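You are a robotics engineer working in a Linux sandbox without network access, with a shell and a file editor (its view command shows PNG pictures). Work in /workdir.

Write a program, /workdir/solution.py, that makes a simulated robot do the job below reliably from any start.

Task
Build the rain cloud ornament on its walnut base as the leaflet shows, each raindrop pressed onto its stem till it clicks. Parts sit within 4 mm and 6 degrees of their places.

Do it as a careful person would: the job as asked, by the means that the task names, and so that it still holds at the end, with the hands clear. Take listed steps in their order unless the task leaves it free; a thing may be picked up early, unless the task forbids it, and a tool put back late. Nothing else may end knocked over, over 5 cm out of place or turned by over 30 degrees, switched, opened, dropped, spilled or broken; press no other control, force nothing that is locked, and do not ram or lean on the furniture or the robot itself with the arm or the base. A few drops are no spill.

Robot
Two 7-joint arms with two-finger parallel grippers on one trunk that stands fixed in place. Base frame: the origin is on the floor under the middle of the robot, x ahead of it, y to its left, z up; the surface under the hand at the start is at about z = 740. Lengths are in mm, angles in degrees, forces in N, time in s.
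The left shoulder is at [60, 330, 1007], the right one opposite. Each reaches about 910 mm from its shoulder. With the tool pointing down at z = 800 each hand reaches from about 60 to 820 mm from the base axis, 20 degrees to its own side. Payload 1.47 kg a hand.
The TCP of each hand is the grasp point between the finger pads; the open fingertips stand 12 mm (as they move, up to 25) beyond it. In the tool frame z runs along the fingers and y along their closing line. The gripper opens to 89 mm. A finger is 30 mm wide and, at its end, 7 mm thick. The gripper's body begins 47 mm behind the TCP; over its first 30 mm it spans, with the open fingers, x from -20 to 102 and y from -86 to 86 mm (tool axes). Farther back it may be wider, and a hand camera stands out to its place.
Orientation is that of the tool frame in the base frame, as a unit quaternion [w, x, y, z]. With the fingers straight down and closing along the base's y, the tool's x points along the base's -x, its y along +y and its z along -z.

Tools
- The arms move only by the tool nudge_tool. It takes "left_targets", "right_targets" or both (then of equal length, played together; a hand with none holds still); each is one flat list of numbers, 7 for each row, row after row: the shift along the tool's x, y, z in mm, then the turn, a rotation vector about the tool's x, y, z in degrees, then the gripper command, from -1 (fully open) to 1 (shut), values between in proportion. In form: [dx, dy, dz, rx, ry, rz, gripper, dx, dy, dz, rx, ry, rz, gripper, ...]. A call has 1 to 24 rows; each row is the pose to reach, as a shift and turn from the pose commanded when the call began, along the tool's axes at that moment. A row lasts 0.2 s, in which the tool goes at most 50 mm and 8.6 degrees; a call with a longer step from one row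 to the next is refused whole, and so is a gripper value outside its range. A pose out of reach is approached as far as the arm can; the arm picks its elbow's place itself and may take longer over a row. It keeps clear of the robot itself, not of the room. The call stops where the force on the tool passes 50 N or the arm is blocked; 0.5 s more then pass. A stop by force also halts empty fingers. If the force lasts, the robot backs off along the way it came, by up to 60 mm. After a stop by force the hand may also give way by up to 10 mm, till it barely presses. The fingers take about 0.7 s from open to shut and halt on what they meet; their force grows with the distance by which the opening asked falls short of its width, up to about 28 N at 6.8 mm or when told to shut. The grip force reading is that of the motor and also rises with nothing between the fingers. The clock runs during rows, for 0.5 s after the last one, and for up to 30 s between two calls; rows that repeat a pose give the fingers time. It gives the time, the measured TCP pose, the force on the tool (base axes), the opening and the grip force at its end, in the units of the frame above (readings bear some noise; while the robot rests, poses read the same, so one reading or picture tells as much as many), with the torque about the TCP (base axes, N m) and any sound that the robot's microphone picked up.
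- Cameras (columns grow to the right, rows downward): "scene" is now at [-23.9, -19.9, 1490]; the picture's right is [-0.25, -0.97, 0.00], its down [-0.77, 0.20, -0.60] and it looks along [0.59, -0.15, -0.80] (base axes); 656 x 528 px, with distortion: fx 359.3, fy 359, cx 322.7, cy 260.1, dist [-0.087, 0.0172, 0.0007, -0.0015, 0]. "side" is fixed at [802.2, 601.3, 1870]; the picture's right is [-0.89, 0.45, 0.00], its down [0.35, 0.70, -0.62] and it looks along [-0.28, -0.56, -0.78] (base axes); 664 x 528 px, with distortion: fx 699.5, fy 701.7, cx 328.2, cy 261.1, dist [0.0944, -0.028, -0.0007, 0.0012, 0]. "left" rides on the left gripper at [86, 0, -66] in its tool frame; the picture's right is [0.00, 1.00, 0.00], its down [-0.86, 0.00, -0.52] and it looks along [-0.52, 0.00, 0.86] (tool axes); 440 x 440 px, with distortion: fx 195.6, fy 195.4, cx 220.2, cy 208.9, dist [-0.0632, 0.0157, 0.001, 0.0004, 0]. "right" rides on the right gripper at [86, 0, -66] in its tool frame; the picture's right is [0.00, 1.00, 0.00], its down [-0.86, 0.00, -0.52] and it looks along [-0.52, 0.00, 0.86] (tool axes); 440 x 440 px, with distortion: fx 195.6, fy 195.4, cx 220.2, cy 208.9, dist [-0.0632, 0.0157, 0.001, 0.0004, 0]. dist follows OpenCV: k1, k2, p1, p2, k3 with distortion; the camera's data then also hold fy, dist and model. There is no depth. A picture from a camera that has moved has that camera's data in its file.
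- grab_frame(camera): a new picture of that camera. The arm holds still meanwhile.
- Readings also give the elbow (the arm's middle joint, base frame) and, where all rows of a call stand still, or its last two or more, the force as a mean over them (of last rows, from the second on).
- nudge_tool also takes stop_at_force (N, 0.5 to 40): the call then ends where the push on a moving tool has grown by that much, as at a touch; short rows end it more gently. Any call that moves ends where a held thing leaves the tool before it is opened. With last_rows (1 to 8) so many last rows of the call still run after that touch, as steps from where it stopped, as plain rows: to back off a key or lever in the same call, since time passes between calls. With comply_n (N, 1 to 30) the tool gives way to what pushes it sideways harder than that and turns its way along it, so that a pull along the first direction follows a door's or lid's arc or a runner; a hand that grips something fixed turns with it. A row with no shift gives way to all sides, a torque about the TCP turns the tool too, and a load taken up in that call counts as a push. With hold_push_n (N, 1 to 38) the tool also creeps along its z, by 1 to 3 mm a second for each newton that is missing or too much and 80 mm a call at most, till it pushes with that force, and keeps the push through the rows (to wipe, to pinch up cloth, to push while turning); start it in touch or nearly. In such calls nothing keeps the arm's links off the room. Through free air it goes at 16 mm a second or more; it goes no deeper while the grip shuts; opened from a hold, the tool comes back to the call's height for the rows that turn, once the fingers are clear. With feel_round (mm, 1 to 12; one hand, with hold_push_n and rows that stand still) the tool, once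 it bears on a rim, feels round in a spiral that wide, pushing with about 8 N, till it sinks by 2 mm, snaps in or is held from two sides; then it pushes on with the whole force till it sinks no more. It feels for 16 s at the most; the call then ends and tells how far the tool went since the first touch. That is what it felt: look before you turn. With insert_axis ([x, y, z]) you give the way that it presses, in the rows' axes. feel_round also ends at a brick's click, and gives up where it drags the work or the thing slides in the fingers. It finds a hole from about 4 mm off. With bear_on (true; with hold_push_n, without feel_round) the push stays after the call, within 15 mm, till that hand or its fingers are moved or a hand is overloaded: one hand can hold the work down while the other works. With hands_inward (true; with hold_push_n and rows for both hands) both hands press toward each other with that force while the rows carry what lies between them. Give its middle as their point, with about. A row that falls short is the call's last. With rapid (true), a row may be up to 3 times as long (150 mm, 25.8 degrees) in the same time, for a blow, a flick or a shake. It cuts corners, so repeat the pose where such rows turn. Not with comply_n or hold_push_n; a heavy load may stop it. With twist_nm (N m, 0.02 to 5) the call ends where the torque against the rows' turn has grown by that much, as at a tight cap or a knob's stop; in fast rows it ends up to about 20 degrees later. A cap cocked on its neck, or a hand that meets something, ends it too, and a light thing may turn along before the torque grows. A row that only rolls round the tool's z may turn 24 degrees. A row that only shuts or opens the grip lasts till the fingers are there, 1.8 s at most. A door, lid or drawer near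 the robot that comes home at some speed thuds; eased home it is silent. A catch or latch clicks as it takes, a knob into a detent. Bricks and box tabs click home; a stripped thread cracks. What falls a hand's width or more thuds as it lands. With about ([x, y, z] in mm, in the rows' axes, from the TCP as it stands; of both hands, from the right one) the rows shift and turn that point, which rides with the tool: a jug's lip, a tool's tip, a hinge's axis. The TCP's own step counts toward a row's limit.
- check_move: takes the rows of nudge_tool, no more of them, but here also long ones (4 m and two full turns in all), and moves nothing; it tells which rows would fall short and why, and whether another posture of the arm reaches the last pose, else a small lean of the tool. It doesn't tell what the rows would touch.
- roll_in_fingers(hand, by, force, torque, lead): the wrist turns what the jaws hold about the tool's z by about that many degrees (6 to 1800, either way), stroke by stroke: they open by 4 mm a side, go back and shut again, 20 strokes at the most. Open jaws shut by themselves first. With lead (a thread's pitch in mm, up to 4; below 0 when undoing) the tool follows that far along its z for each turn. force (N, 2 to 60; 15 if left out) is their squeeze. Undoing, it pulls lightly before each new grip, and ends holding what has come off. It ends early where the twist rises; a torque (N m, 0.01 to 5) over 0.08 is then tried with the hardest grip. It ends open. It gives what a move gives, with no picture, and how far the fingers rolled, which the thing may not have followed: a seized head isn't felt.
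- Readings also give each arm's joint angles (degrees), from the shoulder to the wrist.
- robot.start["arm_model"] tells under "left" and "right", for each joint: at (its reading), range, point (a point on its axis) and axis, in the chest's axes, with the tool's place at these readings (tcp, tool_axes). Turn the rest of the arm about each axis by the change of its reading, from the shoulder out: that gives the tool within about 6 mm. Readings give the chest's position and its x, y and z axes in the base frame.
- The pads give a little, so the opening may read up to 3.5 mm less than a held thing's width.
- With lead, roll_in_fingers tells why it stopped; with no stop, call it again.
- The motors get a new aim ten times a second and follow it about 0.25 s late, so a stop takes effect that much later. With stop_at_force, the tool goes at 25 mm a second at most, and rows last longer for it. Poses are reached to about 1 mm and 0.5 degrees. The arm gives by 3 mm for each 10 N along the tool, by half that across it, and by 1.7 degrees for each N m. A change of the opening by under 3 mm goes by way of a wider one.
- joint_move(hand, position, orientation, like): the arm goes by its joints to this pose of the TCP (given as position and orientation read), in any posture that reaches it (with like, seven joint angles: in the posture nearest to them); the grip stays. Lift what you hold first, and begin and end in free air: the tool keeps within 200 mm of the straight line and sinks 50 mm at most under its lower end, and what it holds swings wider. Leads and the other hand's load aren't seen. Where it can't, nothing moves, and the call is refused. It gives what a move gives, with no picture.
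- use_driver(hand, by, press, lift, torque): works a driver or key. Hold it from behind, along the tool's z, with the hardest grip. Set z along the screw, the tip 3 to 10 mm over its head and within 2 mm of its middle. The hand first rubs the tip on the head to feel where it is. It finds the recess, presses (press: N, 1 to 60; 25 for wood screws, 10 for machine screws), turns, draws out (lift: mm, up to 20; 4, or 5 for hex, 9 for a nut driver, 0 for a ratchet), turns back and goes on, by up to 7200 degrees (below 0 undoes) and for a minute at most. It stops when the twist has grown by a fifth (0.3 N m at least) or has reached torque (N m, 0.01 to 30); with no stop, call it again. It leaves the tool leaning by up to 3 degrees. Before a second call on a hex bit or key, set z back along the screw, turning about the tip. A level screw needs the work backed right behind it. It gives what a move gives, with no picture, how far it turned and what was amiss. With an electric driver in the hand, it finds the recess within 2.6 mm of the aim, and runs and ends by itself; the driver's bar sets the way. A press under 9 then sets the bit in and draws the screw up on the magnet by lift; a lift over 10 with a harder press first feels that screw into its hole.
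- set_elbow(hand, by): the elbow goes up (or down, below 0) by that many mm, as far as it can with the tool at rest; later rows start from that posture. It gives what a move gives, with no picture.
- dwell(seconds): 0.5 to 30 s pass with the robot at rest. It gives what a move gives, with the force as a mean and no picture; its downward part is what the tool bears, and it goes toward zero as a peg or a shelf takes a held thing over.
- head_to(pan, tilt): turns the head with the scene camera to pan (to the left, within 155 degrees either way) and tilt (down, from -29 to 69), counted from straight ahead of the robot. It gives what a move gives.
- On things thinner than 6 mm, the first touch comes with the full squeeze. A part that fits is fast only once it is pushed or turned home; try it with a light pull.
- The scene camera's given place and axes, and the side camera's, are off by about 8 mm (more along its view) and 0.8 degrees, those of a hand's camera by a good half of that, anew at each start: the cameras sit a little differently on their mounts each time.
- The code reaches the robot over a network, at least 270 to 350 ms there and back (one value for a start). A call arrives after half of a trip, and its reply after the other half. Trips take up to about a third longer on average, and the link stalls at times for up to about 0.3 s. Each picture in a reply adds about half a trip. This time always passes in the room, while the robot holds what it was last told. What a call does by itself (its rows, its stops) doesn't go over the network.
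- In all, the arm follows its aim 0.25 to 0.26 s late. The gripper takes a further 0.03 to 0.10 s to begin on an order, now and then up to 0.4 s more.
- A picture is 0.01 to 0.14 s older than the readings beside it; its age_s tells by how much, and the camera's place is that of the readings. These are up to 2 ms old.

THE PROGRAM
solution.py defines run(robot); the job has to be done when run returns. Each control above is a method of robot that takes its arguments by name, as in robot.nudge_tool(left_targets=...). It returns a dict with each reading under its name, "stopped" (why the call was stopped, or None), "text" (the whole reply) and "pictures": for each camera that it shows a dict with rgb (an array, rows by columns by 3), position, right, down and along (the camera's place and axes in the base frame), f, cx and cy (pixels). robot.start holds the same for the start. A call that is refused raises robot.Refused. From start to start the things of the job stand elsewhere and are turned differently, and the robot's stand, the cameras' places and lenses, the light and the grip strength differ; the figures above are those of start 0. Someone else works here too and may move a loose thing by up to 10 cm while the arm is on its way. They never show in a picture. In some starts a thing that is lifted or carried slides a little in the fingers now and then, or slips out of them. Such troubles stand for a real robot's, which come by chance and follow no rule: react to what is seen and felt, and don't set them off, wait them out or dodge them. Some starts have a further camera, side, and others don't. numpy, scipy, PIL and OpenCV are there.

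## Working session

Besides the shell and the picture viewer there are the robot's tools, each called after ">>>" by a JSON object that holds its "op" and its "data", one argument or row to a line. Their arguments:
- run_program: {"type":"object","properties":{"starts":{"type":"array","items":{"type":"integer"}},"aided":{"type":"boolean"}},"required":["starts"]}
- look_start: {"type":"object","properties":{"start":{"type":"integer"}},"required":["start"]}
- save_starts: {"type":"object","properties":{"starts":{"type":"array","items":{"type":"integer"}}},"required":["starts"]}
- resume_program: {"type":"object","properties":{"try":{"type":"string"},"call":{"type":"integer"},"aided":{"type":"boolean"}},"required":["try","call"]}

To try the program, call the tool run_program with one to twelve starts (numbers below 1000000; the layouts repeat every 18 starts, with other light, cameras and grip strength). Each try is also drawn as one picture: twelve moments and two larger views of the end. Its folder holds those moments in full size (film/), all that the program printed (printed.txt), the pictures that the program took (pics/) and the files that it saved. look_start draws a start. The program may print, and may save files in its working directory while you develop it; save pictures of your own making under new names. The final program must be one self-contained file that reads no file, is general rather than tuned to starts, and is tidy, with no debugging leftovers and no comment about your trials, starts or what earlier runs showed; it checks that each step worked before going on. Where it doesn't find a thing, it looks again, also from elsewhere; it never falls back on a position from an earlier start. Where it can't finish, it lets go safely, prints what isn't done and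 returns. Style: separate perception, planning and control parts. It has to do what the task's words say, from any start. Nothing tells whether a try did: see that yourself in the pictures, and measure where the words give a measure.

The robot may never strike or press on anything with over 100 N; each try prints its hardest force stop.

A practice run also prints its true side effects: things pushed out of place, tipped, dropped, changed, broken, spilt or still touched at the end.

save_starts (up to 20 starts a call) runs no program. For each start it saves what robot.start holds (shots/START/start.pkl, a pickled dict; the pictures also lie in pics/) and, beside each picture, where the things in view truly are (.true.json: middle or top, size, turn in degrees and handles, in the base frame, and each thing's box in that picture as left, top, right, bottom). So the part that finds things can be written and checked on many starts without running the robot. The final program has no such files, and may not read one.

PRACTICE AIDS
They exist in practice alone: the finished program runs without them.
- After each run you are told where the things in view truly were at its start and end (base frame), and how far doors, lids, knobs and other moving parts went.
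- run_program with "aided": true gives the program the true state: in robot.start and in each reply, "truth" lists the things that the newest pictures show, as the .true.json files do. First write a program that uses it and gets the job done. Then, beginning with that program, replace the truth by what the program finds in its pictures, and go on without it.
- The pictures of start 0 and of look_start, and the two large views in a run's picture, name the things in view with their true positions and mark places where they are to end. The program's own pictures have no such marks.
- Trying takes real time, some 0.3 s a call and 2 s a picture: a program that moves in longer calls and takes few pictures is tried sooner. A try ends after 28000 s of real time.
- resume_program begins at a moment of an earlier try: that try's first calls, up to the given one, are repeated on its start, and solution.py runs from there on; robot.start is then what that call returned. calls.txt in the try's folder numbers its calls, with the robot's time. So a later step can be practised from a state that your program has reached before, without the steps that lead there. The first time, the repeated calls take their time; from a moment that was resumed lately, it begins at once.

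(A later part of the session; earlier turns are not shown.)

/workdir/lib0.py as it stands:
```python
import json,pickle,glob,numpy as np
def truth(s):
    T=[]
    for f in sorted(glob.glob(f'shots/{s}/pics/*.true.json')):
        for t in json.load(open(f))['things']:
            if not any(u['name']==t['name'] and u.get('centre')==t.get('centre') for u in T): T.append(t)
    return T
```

View /workdir/pics/m2.png

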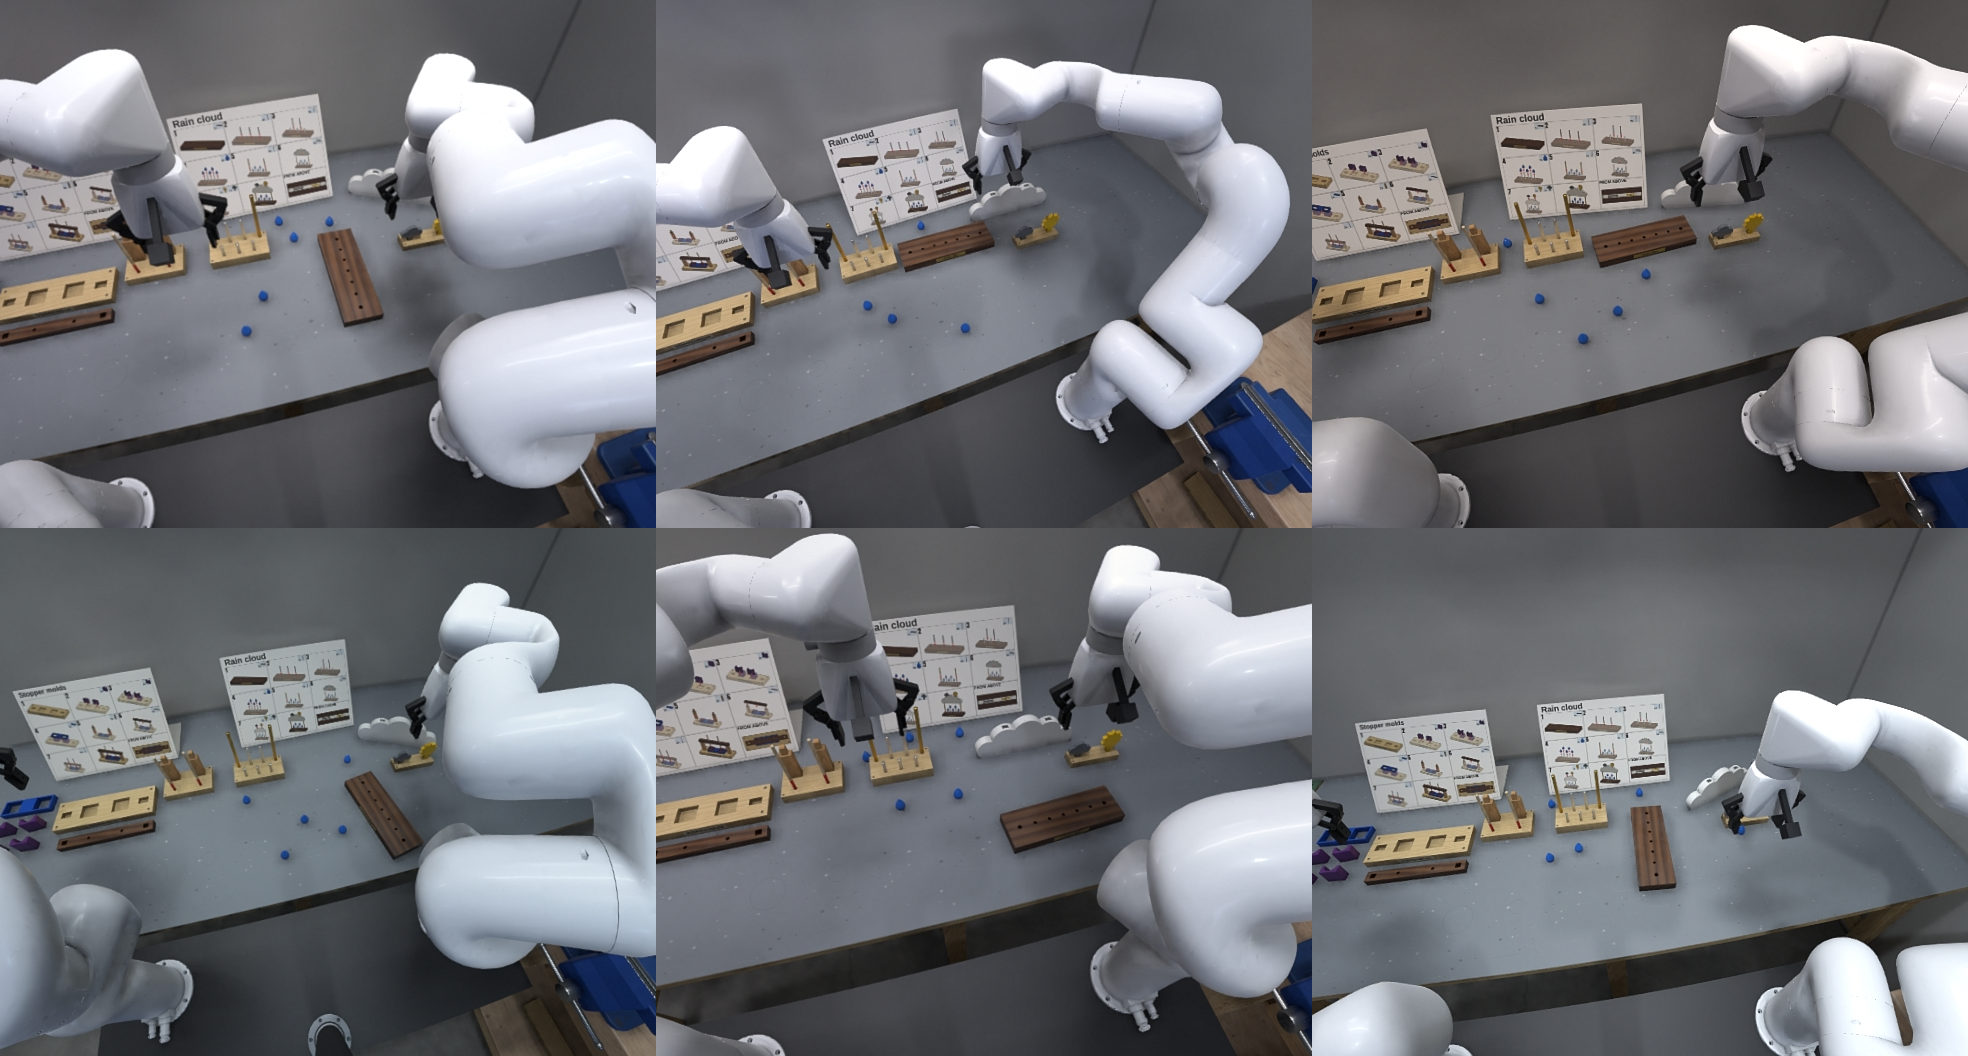

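View /workdir/pics/m3.png

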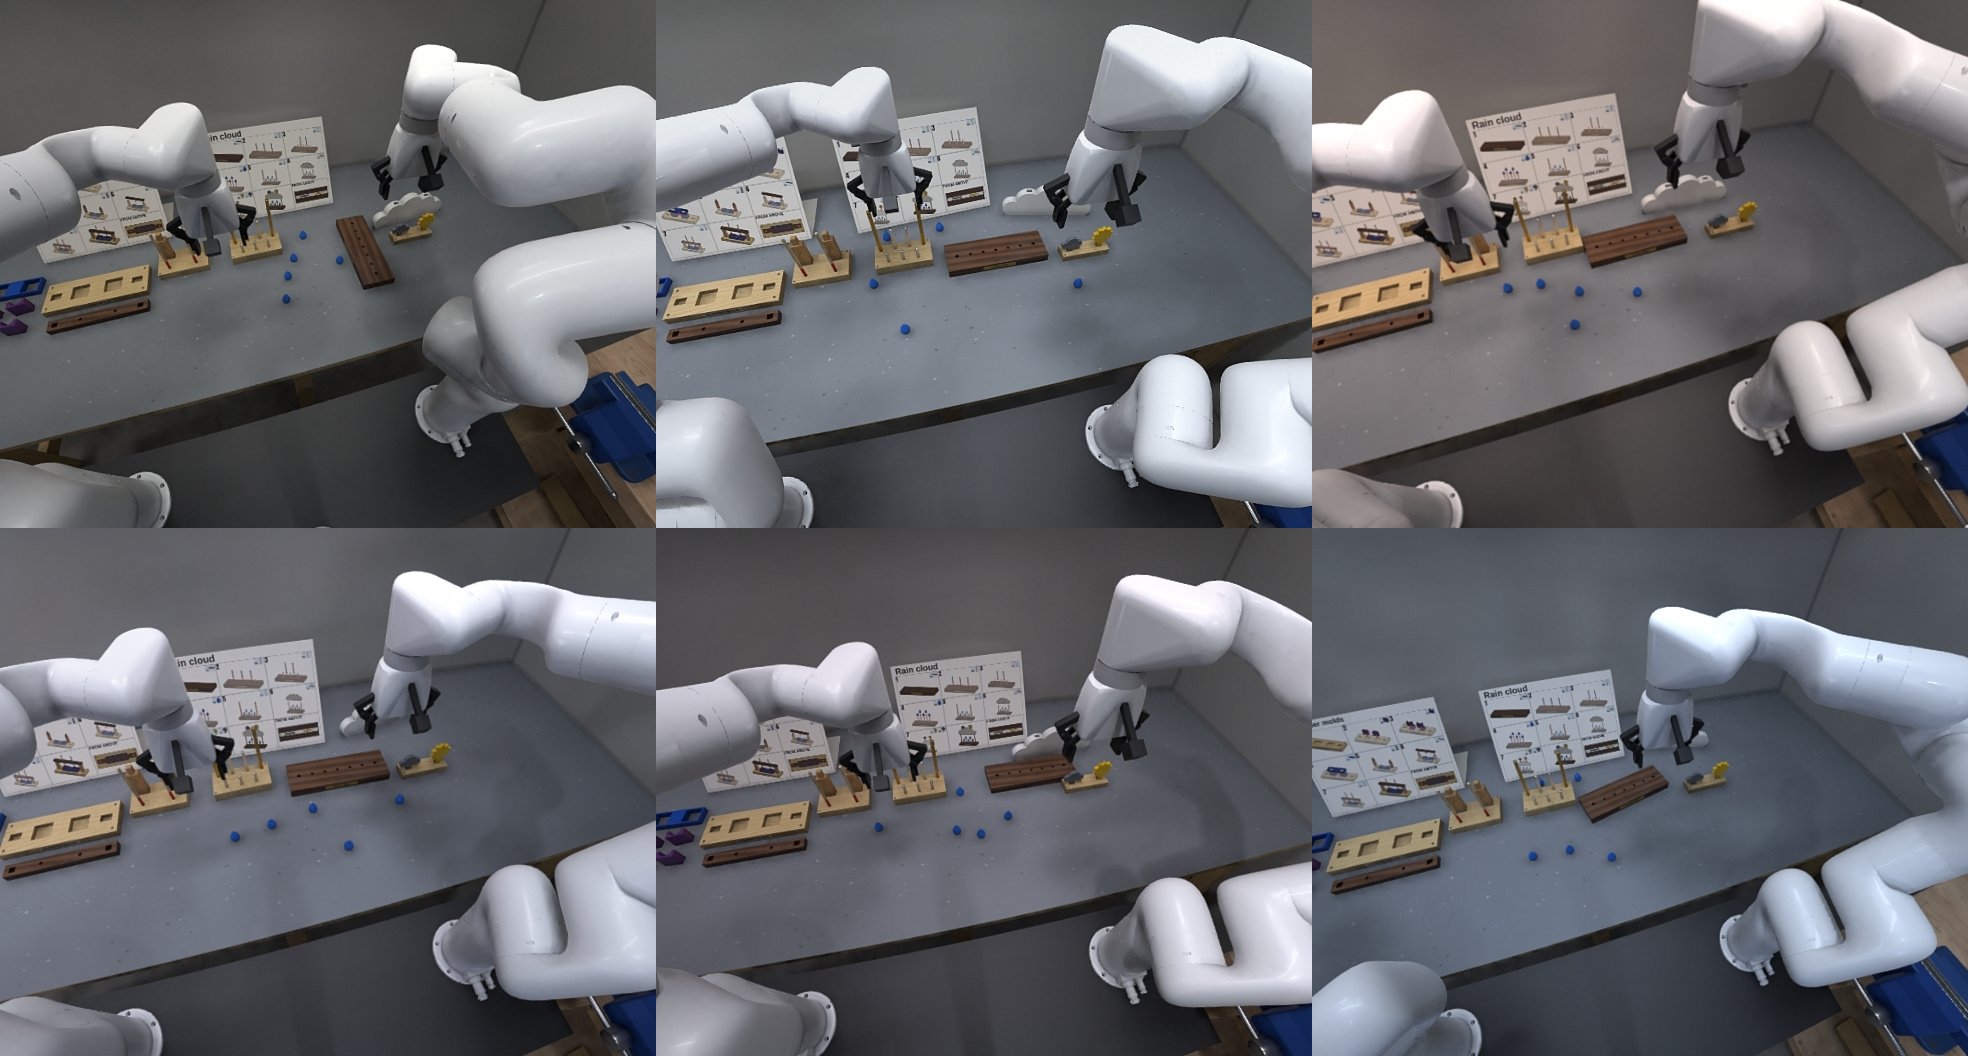

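View /workdir/pics/map.png

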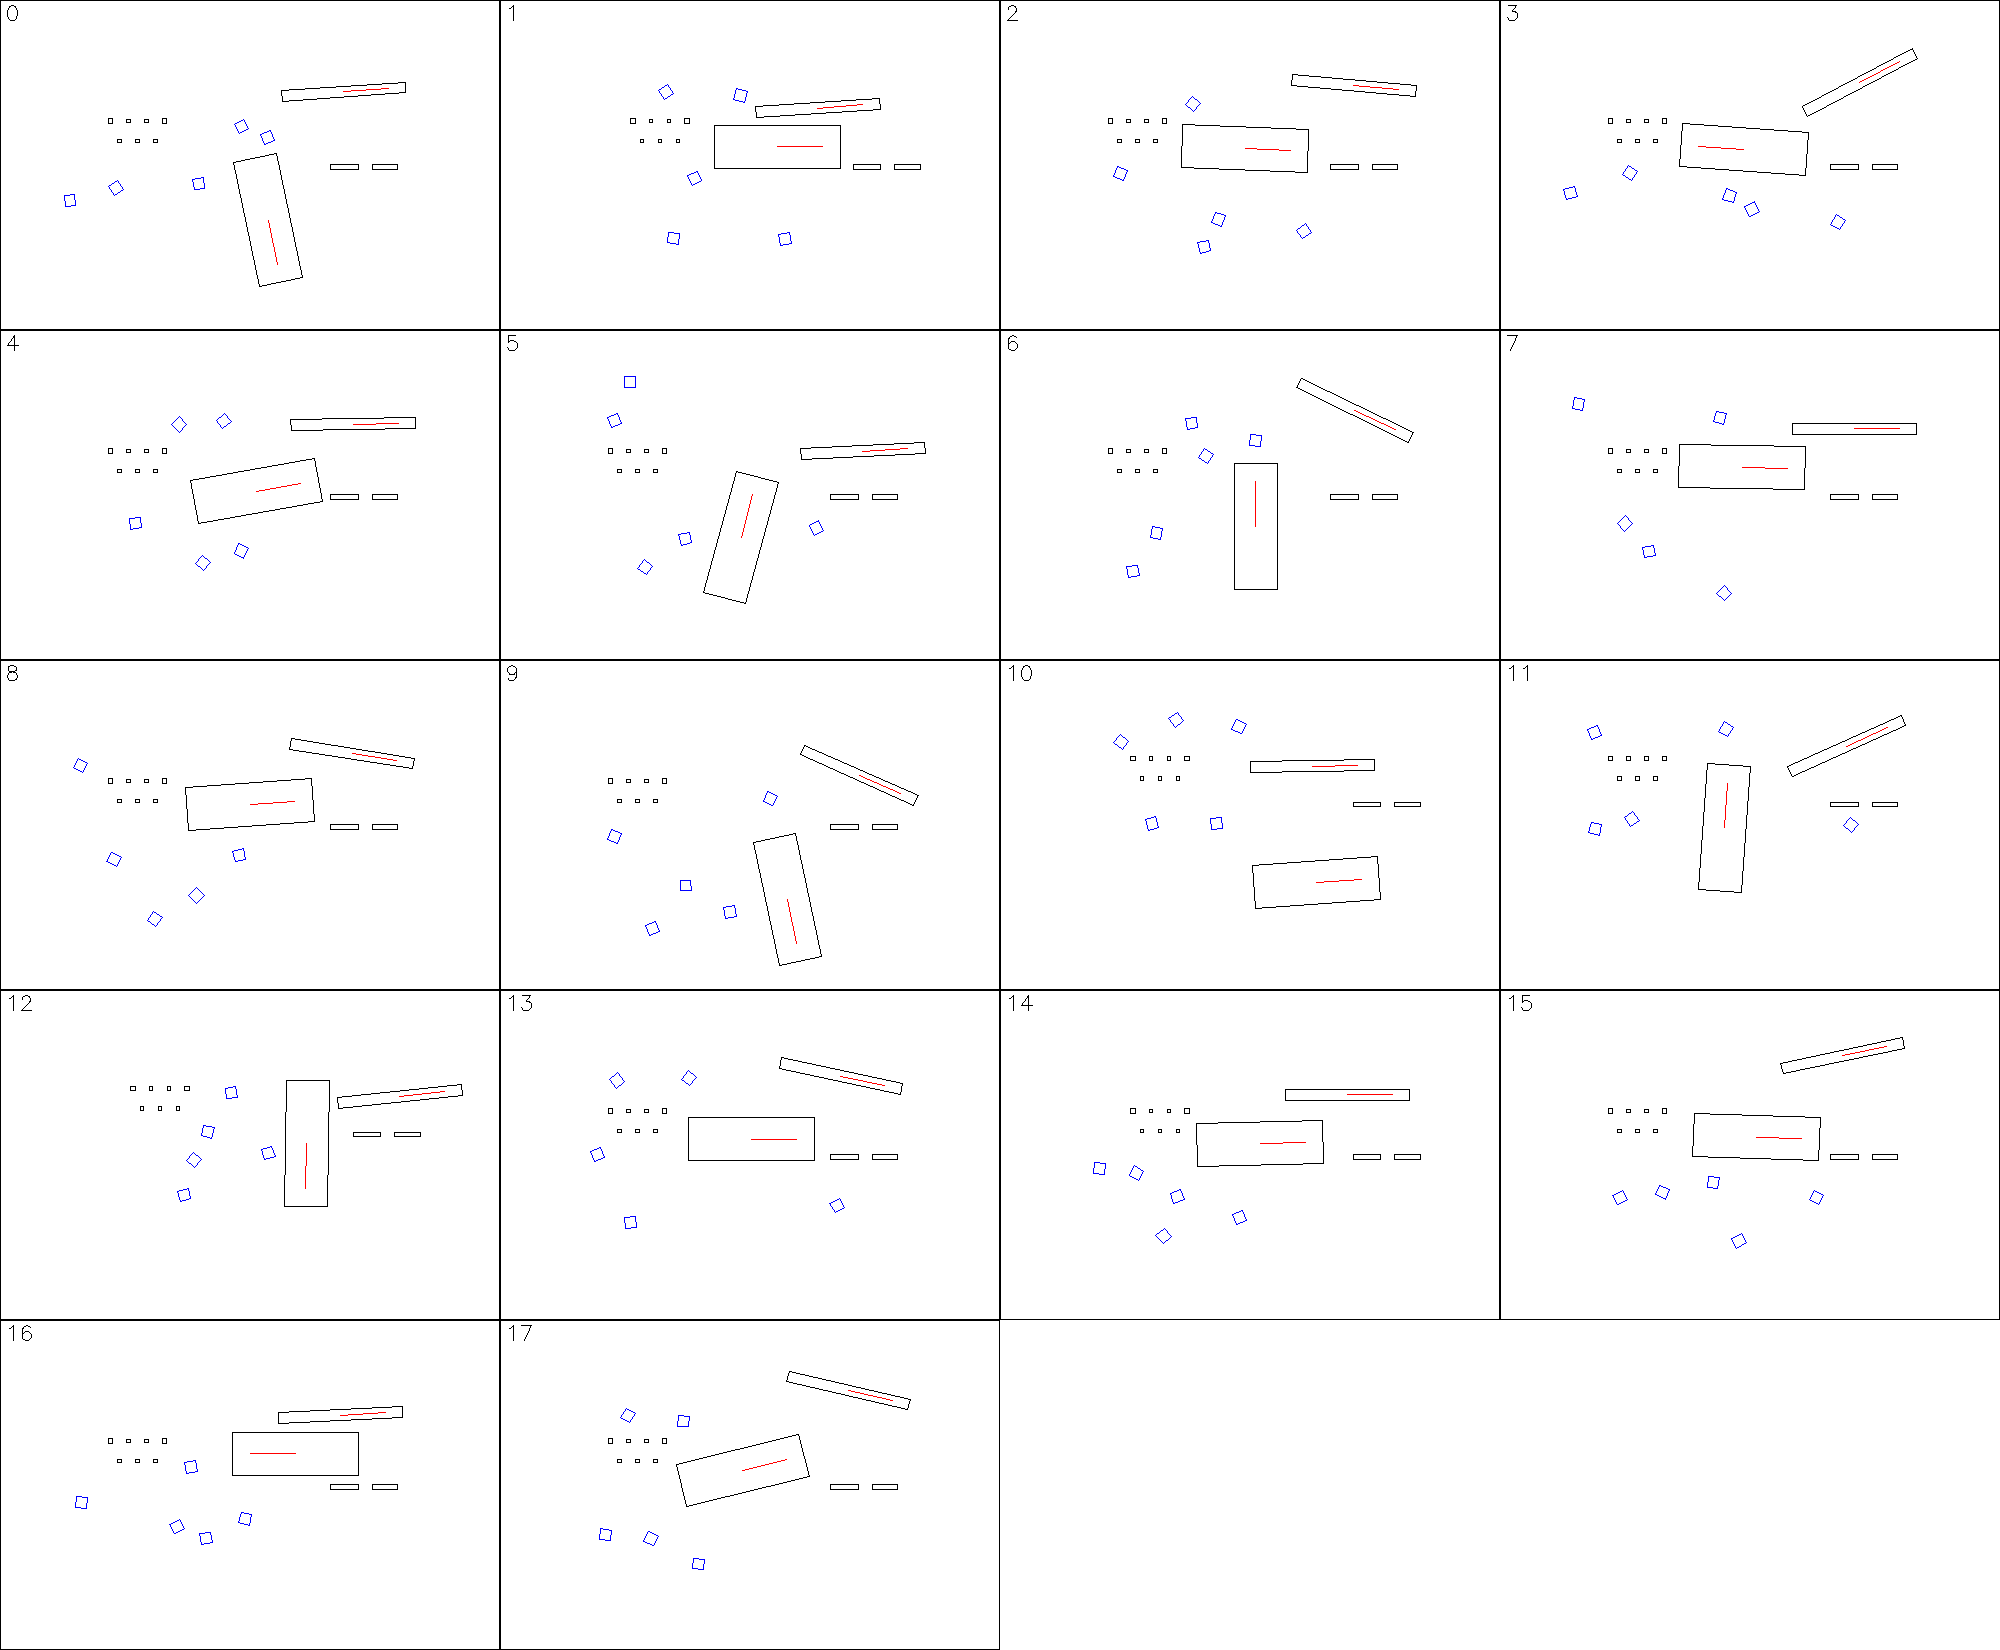

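```bash
cd /workdir; cat > cam0.py <<'E'
import numpy as np, cv2
def K(p): return np.array([[p['f'],0,p['cx']],[0,p.get('fy',p['f']),p['cy']],[0,0,1.]])
def Rm(p): return np.array([p['right'],p['down'],p['along']],float).T
def rays(p,uv):
    n=cv2.undistortPointsIter(np.asarray(uv,float).reshape(-1,1,2),K(p),np.array(p['dist'],float),None,None,(3,50,1e-9)).reshape(-1,2)
    d=np.c_[n,np.ones(len(n))]@Rm(p).T
    return d/np.linalg.norm(d,axis=1)[:,None]
def onz(p,uv,z):
    d=rays(p,uv);o=np.array(p['position']);return o+d*((z-o[2])/d[:,2])[:,None]
def proj(p,X):
    X=np.asarray(X,float);c=(X-np.array(p['position']))@Rm(p)
    x=c[...,0]/c[...,2];y=c[...,1]/c[...,2];k1,k2,p1,p2,k3=p['dist'];r=x*x+y*y;g=1+r*(k1+r*(k2+r*k3))
    return np.stack([p['f']*(x*g+2*p1*x*y+p2*(r+2*x*x))+p['cx'],p['fy']*(y*g+p1*(r+2*y*y)+2*p2*x*y)+p['cy']],-1)
def tri(L):
    A=np.zeros((3,3));b=np.zeros(3)
    for p,uv in L:
        d=rays(p,uv)[0];M=np.eye(3)-np.outer(d,d);A+=M;b+=M@np.array(p['position'])
    return np.linalg.solve(A,b)
E
python3 -c "
from lib0 import *;from cam0 import *
d=pickle.load(open('shots/0/start.pkl','rb'))['pictures']
print(tri([(d['scene'],(314,93)),(d['side'],(33,248))]))
print(onz(d['scene'],[(328,199)],740),onz(d['side'],[(254,485)],740))
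print(onz(d['scene'],[(330,152),(400,143),(430,367),(30,468)],740))
d=pickle.load(open('shots/8/start.pkl','rb'))['pictures']
print(onz(d['scene'],[(1508-1312,218),(1647-1312,207),(1830-1312,132)],740))
d=pickle.load(open('shots/11/start.pkl','rb'))['pictures']
print(onz(d['scene'],[(1553-1312,794-528),(1670-1312,785-528),(1825-1312,722-528)],740))
"
cat > solution.py <<'E'
import numpy as np, pickle, time
from scipy.spatial.transform import Rotation as Rot
def quatR(q): return Rot.from_quat([q[1],q[2],q[3],q[0]]).as_matrix()
DOWN=np.diag([-1.,1,-1])
def Rz(a): return Rot.from_euler('z',a,degrees=True).as_matrix()
def Ry(a): return Rot.from_euler('y',a,degrees=True).as_matrix()
class A:
    def __init__(s,robot): s.r=robot; s.last=robot.start; s.g={'left':-1,'right':-1}
    def pose(s,h): return np.array(s.last[h+'_position']),quatR(s.last[h+'_orientation'])
    def go(s,h,p,R,**kw):
        for it in range(6):
            p0,R0=s.pose(h)
            d=R0.T@(np.array(p)-p0); rv=Rot.from_matrix(R0.T@R).as_rotvec(degrees=True)
            n=int(max(np.linalg.norm(d)/40,np.linalg.norm(rv)/8))+1
            rows=[]
            for i in range(1,min(n,24)+1): rows+=list(d*i/n)+list(rv*i/n)+[s.g[h]]
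            s.last=s.r.nudge_tool(**{h+'_targets':[float(x) for x in rows]},**kw)
            if n<=24 or s.last['stopped']: break
        p0,R0=s.pose(h)
        print(h,'go',np.round(p,1),'err',np.round(p0-p,2),np.round(Rot.from_matrix(R0@R.T).as_rotvec(degrees=True),2),s.last['stopped'],s.last[h+'_joint angles'],s.last['time_s'],list(s.last['pictures']))
def run(robot):
    a=A(robot)
    a.go('left',[400,450,1080],DOWN)
    print(a.last['text'])
    a.go('right',[450,-100,1080],DOWN)
    for p in ([700,0,1030],[800,110,1030],[800,0,1030],[800,-110,1030]):
        a.go('right',p,Ry(-20)@DOWN)
        r=robot.grab_frame(camera='right')
    print(r['text'])
    for p in ([780,-110,960],[780,0,960],[780,110,960]):
        a.go('right',p,Ry(-10)@DOWN)
        r=robot.grab_frame(camera='right')
    print(robot.check_move(right_targets=[0,0,-100,0,0,170,-1]))
    print([m for m in dir(robot) if not m.startswith('_')])
E
```

```text
[ 896.85529502 -234.25683659 1005.66926522]
[[ 747.17034056 -232.0892362   740.        ]] [[717.00560682 160.99586361 740.        ]]
[[ 971.95911508 -298.6053961   740.        ]
 [ 964.84674634 -553.92287239  740.        ]
 [ 188.0800035  -313.55846794  740.        ]
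 [ 179.61877757  507.14879566  740.        ]]
[[  779.34187283   167.37219103   740.        ]
 [  716.63842896  -252.56700184   740.        ]
 [  954.60841668 -1085.79946703   740.        ]]
[[  811.68031184   123.40463242   740.        ]
 [  786.10083669  -283.67600274   740.        ]
 [ 1084.57027966 -1117.80150052   740.        ]]
```

```bash
cd /workdir; python3 - <<'E'
s=open('solution.py').read()
s=s[:s.index('def run')]
open('ex_head.py','w').write(s)
s+='''
def run(robot):
    a=A(robot)
    a.go('left',[400,450,1080],DOWN)
    print(a.last['text'])
    a.go('right',[450,-100,1080],DOWN)
    def cam(c,R):
        a.go('right',np.array(c)-R@np.array([86,0,-66]),R)
        return robot.grab_frame(camera='right')
    cam([650,-40,1010],Ry(-45)@DOWN)
    for y in (-160,-40,90): r=cam([735,y,1010],Ry(-45)@DOWN)
    print(r['text'])
    for y in (90,-40,-160): r=cam([730,y,965],Ry(-22)@DOWN)
    r=cam([690,-160,900],Ry(-22)@DOWN)
    r=cam([680,-150,860],Ry(-30)@DOWN)
    print(robot.check_move(right_targets=[0,0,-100,0,0,170,-1]))
    print([m for m in dir(robot) if not m.startswith('_')])
'''
open('solution.py','w').write(s)
E
```

```text
(no output)
```

>>> {"op": "run_program", "data": {
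  "starts": [0],
  "aided": true
}}

```text
start 0: the program ran to its end; ended at 23 s after 21 calls; force stops 0; side effects: rain cloud leaflet is still touched; picture: runs/002_start0/film.png
truly, at the start (base frame, mm): walnut base middle [422.0, -240.0, 753.0], turned -168.0 degrees; brass post middle [642.0, 110.0, 832.0], turned -90.0 degrees; brass post middle [642.0, -10.0, 832.0], turned -90.0 degrees; short stem middle [598.0, 90.0, 775.0], turned -90.0 degrees; long stem middle [642.0, 70.0, 795.0], turned -90.0 degrees; short stem middle [598.0, 50.0, 775.0], turned -90.0 degrees; long stem middle [642.0, 30.0, 795.0], turned -90.0 degrees; short stem middle [598.0, 10.0, 775.0], turned -90.0 degrees; white cloud middle [707.0, -408.0, 793.0], turned -86.0 degrees; small gray cloud middle [540.0, -410.0, 779.0], turned -90.0 degrees; sun middle [540.0, -500.0, 790.0], turned -90.0 degrees; raindrop middle [605.0, -239.0, 758.0], turned -68.0 degrees; raindrop middle [466.0, 200.0, 758.0], turned -175.0 degrees; raindrop middle [630.0, -181.0, 758.0], turned 31.0 degrees; raindrop middle [494.0, 98.0, 758.0], turned -146.0 degrees; raindrop middle [503.0, -86.0, 758.0], turned 9.0 degrees
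truly, at the end (base frame, mm): walnut base middle [422.0, -240.0, 753.0], turned -168.0 degrees; brass post middle [642.0, 110.0, 832.0], turned -90.0 degrees; brass post middle [642.0, -10.0, 832.0], turned -90.0 degrees; short stem middle [598.0, 90.0, 775.0], turned -90.0 degrees; long stem middle [642.0, 70.0, 795.0], turned -90.0 degrees; short stem middle [598.0, 50.0, 775.0], turned -90.0 degrees; long stem middle [642.0, 30.0, 795.0], turned -90.0 degrees; short stem middle [598.0, 10.0, 775.0], turned -90.0 degrees; white cloud middle [707.0, -408.0, 793.0], turned -86.0 degrees; small gray cloud middle [540.0, -410.0, 779.0], turned -90.0 degrees; sun middle [540.0, -500.0, 790.0], turned -90.0 degrees; raindrop middle [605.0, -239.0, 758.0], turned -68.0 degrees; raindrop middle [466.0, 200.0, 758.0], turned -175.0 degrees; raindrop middle [630.0, -181.0, 758.0], turned 31.0 degrees; raindrop middle [494.0, 98.0, 758.0], turned -146.0 degrees; raindrop middle [503.0, -86.0, 758.0], turned 9.0 degrees
ther posture of the arm reaches the last pose)', 'right hand would fall short': 'row 1 (row 1: joint 7 at its end (1 is at the shoulder); short by 91.0 mm and 155.0 degrees; another posture of the arm reaches the last pose)', 'truth': [{'name': 'walnut base', 'centre': [422.0, -240.0, 753.0], 'size': [280.0, 96.0, 26.0], 'yaw': -168.0, 'tilt': 0, 'foot_top_z': [740.0, 766.0]}, {'name': 'brass post', 'centre': [642.0, 110.0, 832.0], 'size': [10.0, 10.0, 175.0], 'yaw': -90.0, 'tilt': 0, 'foot_top_z': [745.0, 920.0]}, {'name': 'brass post', 'centre': [642.0, -10.0, 832.0], 'size': [10.0, 10.0, 175.0], 'yaw': -90.0, 'tilt': 0, 'foot_top_z': [745.0, 920.0]}, {'name': 'short stem', 'centre': [598.0, 90.0, 775.0], 'size': [8.0, 8.0, 60.0], 'yaw': -90.0, 'tilt': 0, 'foot_top_z':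 [745.0, 805.0]}, {'name': 'long stem', 'centre': [642.0, 70.0, 795.0], 'size': [8.0, 8.0, 100.0], 'yaw': -90.0, 'tilt': 0, 'foot_top_z': [745.0, 845.0]}, {'name': 'short stem', 'centre': [598.0, 50.0, 775.0], 'size': [8.0, 8.0, 60.0], 'yaw': -90.0, 'tilt': 0, 'foot_top_z': [745.0, 805.0]}, {'name': 'long stem', 'centre': [642.0, 30.0, 795.0], 'size': [8.0, 8.0, 100.0], 'yaw': -90.0, 'tilt': 0, 'foot_top_z': [745.0, 845.0]}, {'name': 'short stem', 'centre': [598.0, 10.0, 775.0], 'size': [8.0, 8.0, 60.0], 'yaw': -90.0, 'tilt': 0, 'foot_top_z': [745.0, 805.0]}, {'name': 'white cloud', 'centre': [707.0, -408.0, 793.0], 'size': [276.0, 24.0, 106.0], 'yaw': -86.0, 'tilt': 0, 'foot_top_z': [740.0, 846.0]}, {'name': 'small gray cloud', 'centre': [540.0, -410.0, 779.0], 'size': [62.0, 10.0, 66.0], 'yaw': -90.0, 'tilt': 0, 'foot_top_z': [746.0, 812.0]}, {'name': 'sun', 'centre': [540.0, -500.0, 790.0], 'size': [57.0, 10.0, 88.0], 'yaw': -90.0, 'tilt': 0, 'foot_top_z': [746.0, 834.0]}, {'name': 'raindrop', 'centre': [605.0, -239.0, 758.0], 'size': [24.0, 24.0, 35.0], 'yaw': -68.0, 'tilt': 0, 'foot_top_z': [740.0, 775.0]}, {'name': 'raindrop', 'centre': [466.0, 200.0, 758.0], 'size': [24.0, 24.0, 35.0], 'yaw': -175.0, 'tilt': 0, 'foot_top_z': [740.0, 775.0]}, {'name': 'raindrop', 'centre': [630.0, -181.0, 758.0], 'size': [24.0, 24.0, 35.0], 'yaw': 31.0, 'tilt': 0, 'foot_top_z': [740.0, 775.0]}, {'name': 'raindrop', 'centre': [494.0, 98.0, 758.0], 'size': [24.0, 24.0, 35.0], 'yaw': -146.0, 'tilt': 0, 'foot_top_z': [740.0, 775.0]}, {'name': 'raindrop', 'centre': [503.0, -86.0, 758.0], 'size': [24.0, 24.0, 35.0], 'yaw': 9.0, 'tilt': 0, 'foot_top_z': [740.0, 775.0]}], 'pictures': {}}
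['Refused', 'start']
```

```bash
cd /workdir; ls runs/002_start0 runs/002_start0/*/; cut -c1-400 runs/002_start0/printed.txt; cat runs/002_start0/calls.txt | cut -c1-200
```

```text
runs/002_start0:
calls.txt
film
film.png
pics
printed.txt
solution.py

runs/002_start0/film/:
00_0s.png
01_0s.png
02_7s.png
03_7s.png
04_7s.png
05_13s.png
06_13s.png
07_19s.png
08_19s.png
09_19s.png
10_23s.png
11_23s.png

runs/002_start0/pics/:
000_left.json
000_left.png
000_right.json
000_right.png
000_scene.json
000_scene.png
000_side.json
000_side.png
005_right.json
005_right.png
007_right.json
007_right.png
009_right.json
009_right.png
012_right.json
012_right.png
014_right.json
014_right.png
016_right.json
016_right.png
019_right.json
019_right.png
021_right.json
021_right.png
023_right.json
023_right.png
left go [ 400  450 1080] err [ 0.2 -1.4  1. ] [-0.23 -0.11  0.  ] None [41.9, -36.1, -44.0, 119.3, -24.0, 88.4, -175.4] 2.5 []
time_s: 2.5
left_position: [400.2, 448.6, 1081.0]
left_orientation: [0.001, 0.0, 1.0, -0.002]
left_contact_force: [-0.5, -1.2, 0.2]
left_moment: [0.04, -0.01, 0.01]
left_gripper_width: 88.8
left_grip_force: 0.1
left_joint angles: [41.9, -36.1, -44.0, 119.3, -24.0, 88.4, -175.4]
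left_elbow: [-21.9, 450.4, 1265.0]
right_position: [423.8, -325.1, 1069.9]
right_orientation: [0.0, 0.0, 1.0, 0.0]
right_contact_force: [-0.1, -0.5, 0.5]
right_moment: [0.02, -0.01, -0.01]
right_gripper_width: 88.9
right_grip_force: 0.1
right_joint angles: [-64.1, -37.8, 46.7, 120.5, 26.6, 87.8, 154.8]
right_elbow: [27.3, -176.2, 1260.9]
left joints allow a turn about the tool's z of: [50.0, -360.0]
chest position: [0.1, -0.1, 1006.9]
chest axes: [[1.0, 0.0, 0.0], [0.0, 1.0, 0.0002], [0.0, -0.0002, 1.0]]
head pan, tilt: [-14.3, 52.9]
right go [ 450 -100 1080] err [ 0.4 -0.3 -3. ] [-0.23  0.    0.  ] None [-74.4, -53.0, 65.9, 100.3, 48.1, 102.2, 172.4] 4.6 []
right go [ 757.5  -40.  1024.1] err [-0.38  0.1   2.96] [0.06 0.33 0.15] None [-105.5, -71.8, 89.1, 78.7, 77.1, 49.9, 173.3] 7.3 []
right go [ 842.5 -160.  1024.1] err [-0.08 -1.1  -0.04] [ 0.15 -0.18 -0.06] None [-126.6, -70.4, 95.4, 66.0, 81.6, 49.2, 163.8] 9.7 []
right go [ 842.5  -40.  1024.1] err [  1.62 -48.     1.46] [ 0.04 -0.28 -0.11] None [-128.0, -80.1, 81.3, 54.9, 90.1, 57.6, 175.5] 11.6 []
right go [ 842.5   90.  1024.1] err [   1.02 -177.      1.46] [ 0.15 -0.28 -0.06] None [-127.8, -80.0, 81.4, 55.1, 90.0, 57.5, 175.5] 13.2 []
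taken
right go [834.5  90.  936. ] err [   8.14 -175.4    89.38] [  0.14 -23.28  -0.09] None [-127.6, -80.0, 81.4, 55.2, 90.0, 57.5, 175.6] 14.9 []
right go [834.5 -40.  936. ] err [  8.04 -44.7   87.48] [  0.41 -22.92   0.31] None [-127.7, -79.9, 81.7, 55.1, 90.1, 57.8, 175.2] 16.5 []
right go [ 834.5 -160.   936. ] err [ 2.34 15.4  20.78] [-0.18 -5.54  0.32] None [-140.9, -78.3, 86.8, 42.6, 86.4, 73.2, 175.2] 18.6 []
right go [ 794.5 -160.   871. ] err [-1.76 -0.2  -0.02] [ 0.27 -0.26 -0.18] None [-128.2, -82.2, 90.7, 65.6, 88.3, 71.0, 165.5] 20.6 []
right go [ 787.5 -150.   845.8] err [ 0.12 -0.6   2.86] [0.19 0.09 0.17] None [-120.1, -86.6, 91.0, 76.5, 96.1, 61.4, 160.8] 22.2 []
{'stopped': None, 'text': 'right hand would fall short: row 1 (row 1: joint 7 at its end (1 is at the shoulder); short by 91.0 mm and 155.0 degrees; another posture of the arm reaches the last pose)', 'right hand would fall short': 'row 1 (row 1: joint 7 at its end (1 is at the shoulder); short by 91.0 mm and 155.0 degrees; another posture of the arm reaches the last pose)', 'truth': [{'name': 'wa
['Refused', 'start']
1 2.5 s nudge_tool
2 4.6 s nudge_tool
3 7.3 s nudge_tool
4 7.7 s grab_frame
5 9.7 s nudge_tool
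6 10.0 s grab_frame
7 11.6 s nudge_tool
8 12.0 s grab_frame
9 13.2 s nudge_tool
10 13.6 s grab_frame
11 14.9 s nudge_tool
12 15.2 s grab_frame
13 16.5 s nudge_tool
14 16.8 s grab_frame
15 18.6 s nudge_tool
16 18.9 s grab_frame
17 20.6 s nudge_tool
18 20.9 s grab_frame
19 22.2 s nudge_tool
20 22.6 s grab_frame
21 23.1 s check_move
```

View /workdir/runs/002_start0/film.png

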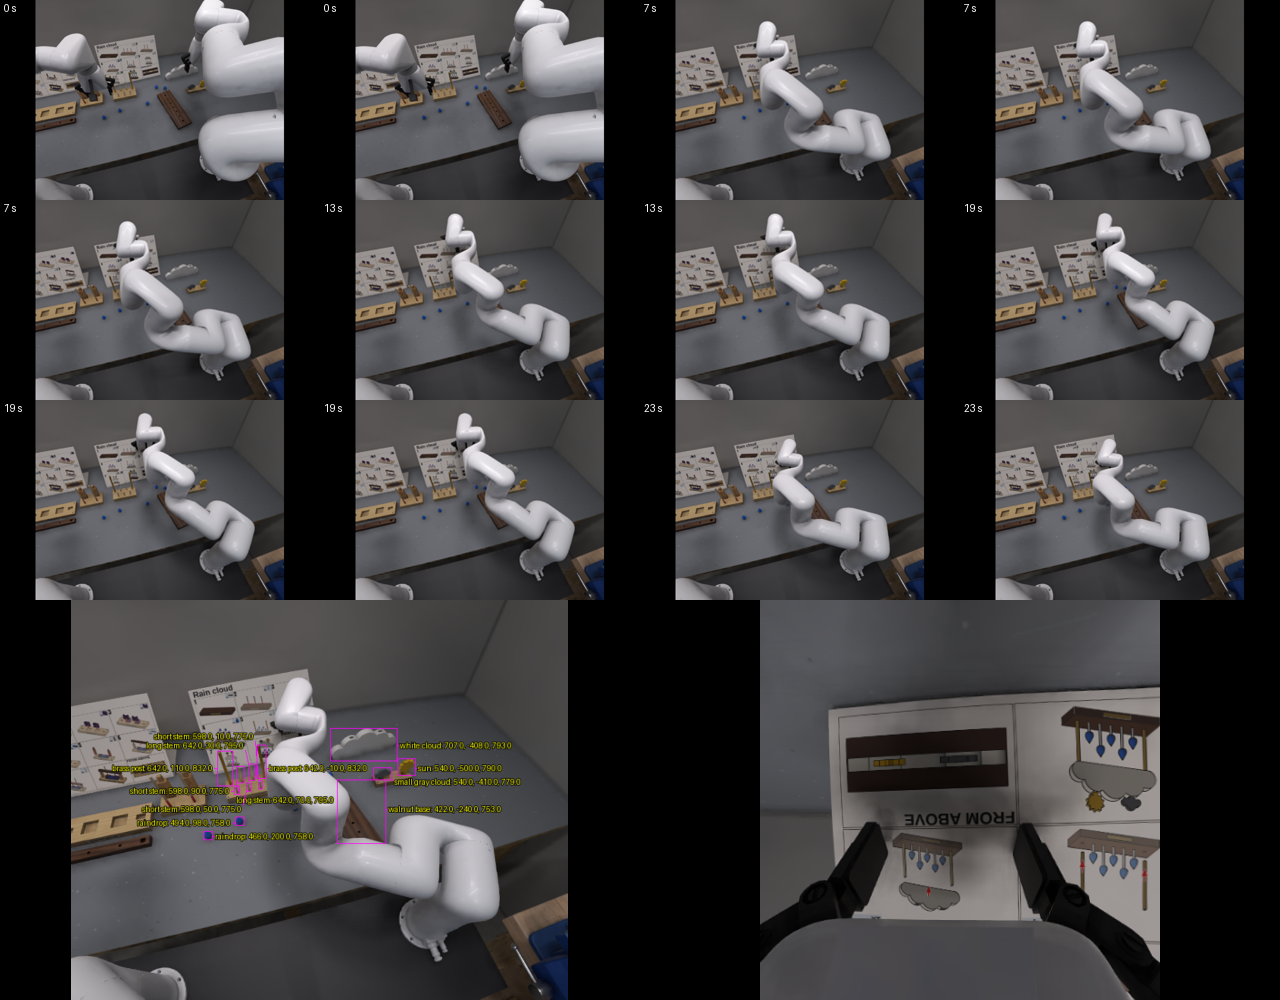

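```bash
cd /workdir; cat > mont.py <<'E'
import sys,cv2,numpy as np
def mont(files,out,cols=3,scale=1.5,rot=True,crop=None,gain=1.0,label=True):
    ims=[]
    for f in files:
        im=cv2.imread(f) if isinstance(f,str) else f
        if crop: im=im[crop[1]:crop[3],crop[0]:crop[2]]
        if rot: im=im[::-1,::-1]
        im=cv2.resize(im,None,fx=scale,fy=scale,interpolation=cv2.INTER_CUBIC)
        im=np.clip(im*float(gain),0,255).astype(np.uint8)
        if label and isinstance(f,str): cv2.putText(im,f.split('/')[-1][:-4],(3,15),0,0.5,(0,255,255))
        ims.append(im)
    h=max(i.shape[0] for i in ims);w=max(i.shape[1] for i in ims)
    rows=(len(ims)+cols-1)//cols
    M=np.zeros((rows*h,cols*w,3),np.uint8)
    for k,i in enumerate(ims): M[k//cols*h:k//cols*h+i.shape[0],k%cols*w:k%cols*w+i.shape[1]]=i
    cv2.imwrite(out,M)
E
python3 -c "
from mont import *
mont([f'runs/002_start0/pics/{n:03d}_right.png' for n in (5,7,9,19,21,23)],'pics/a.png',2,2.2,crop=(0,40,440,340),gain=1.3)"
```

```text
(no output)
```

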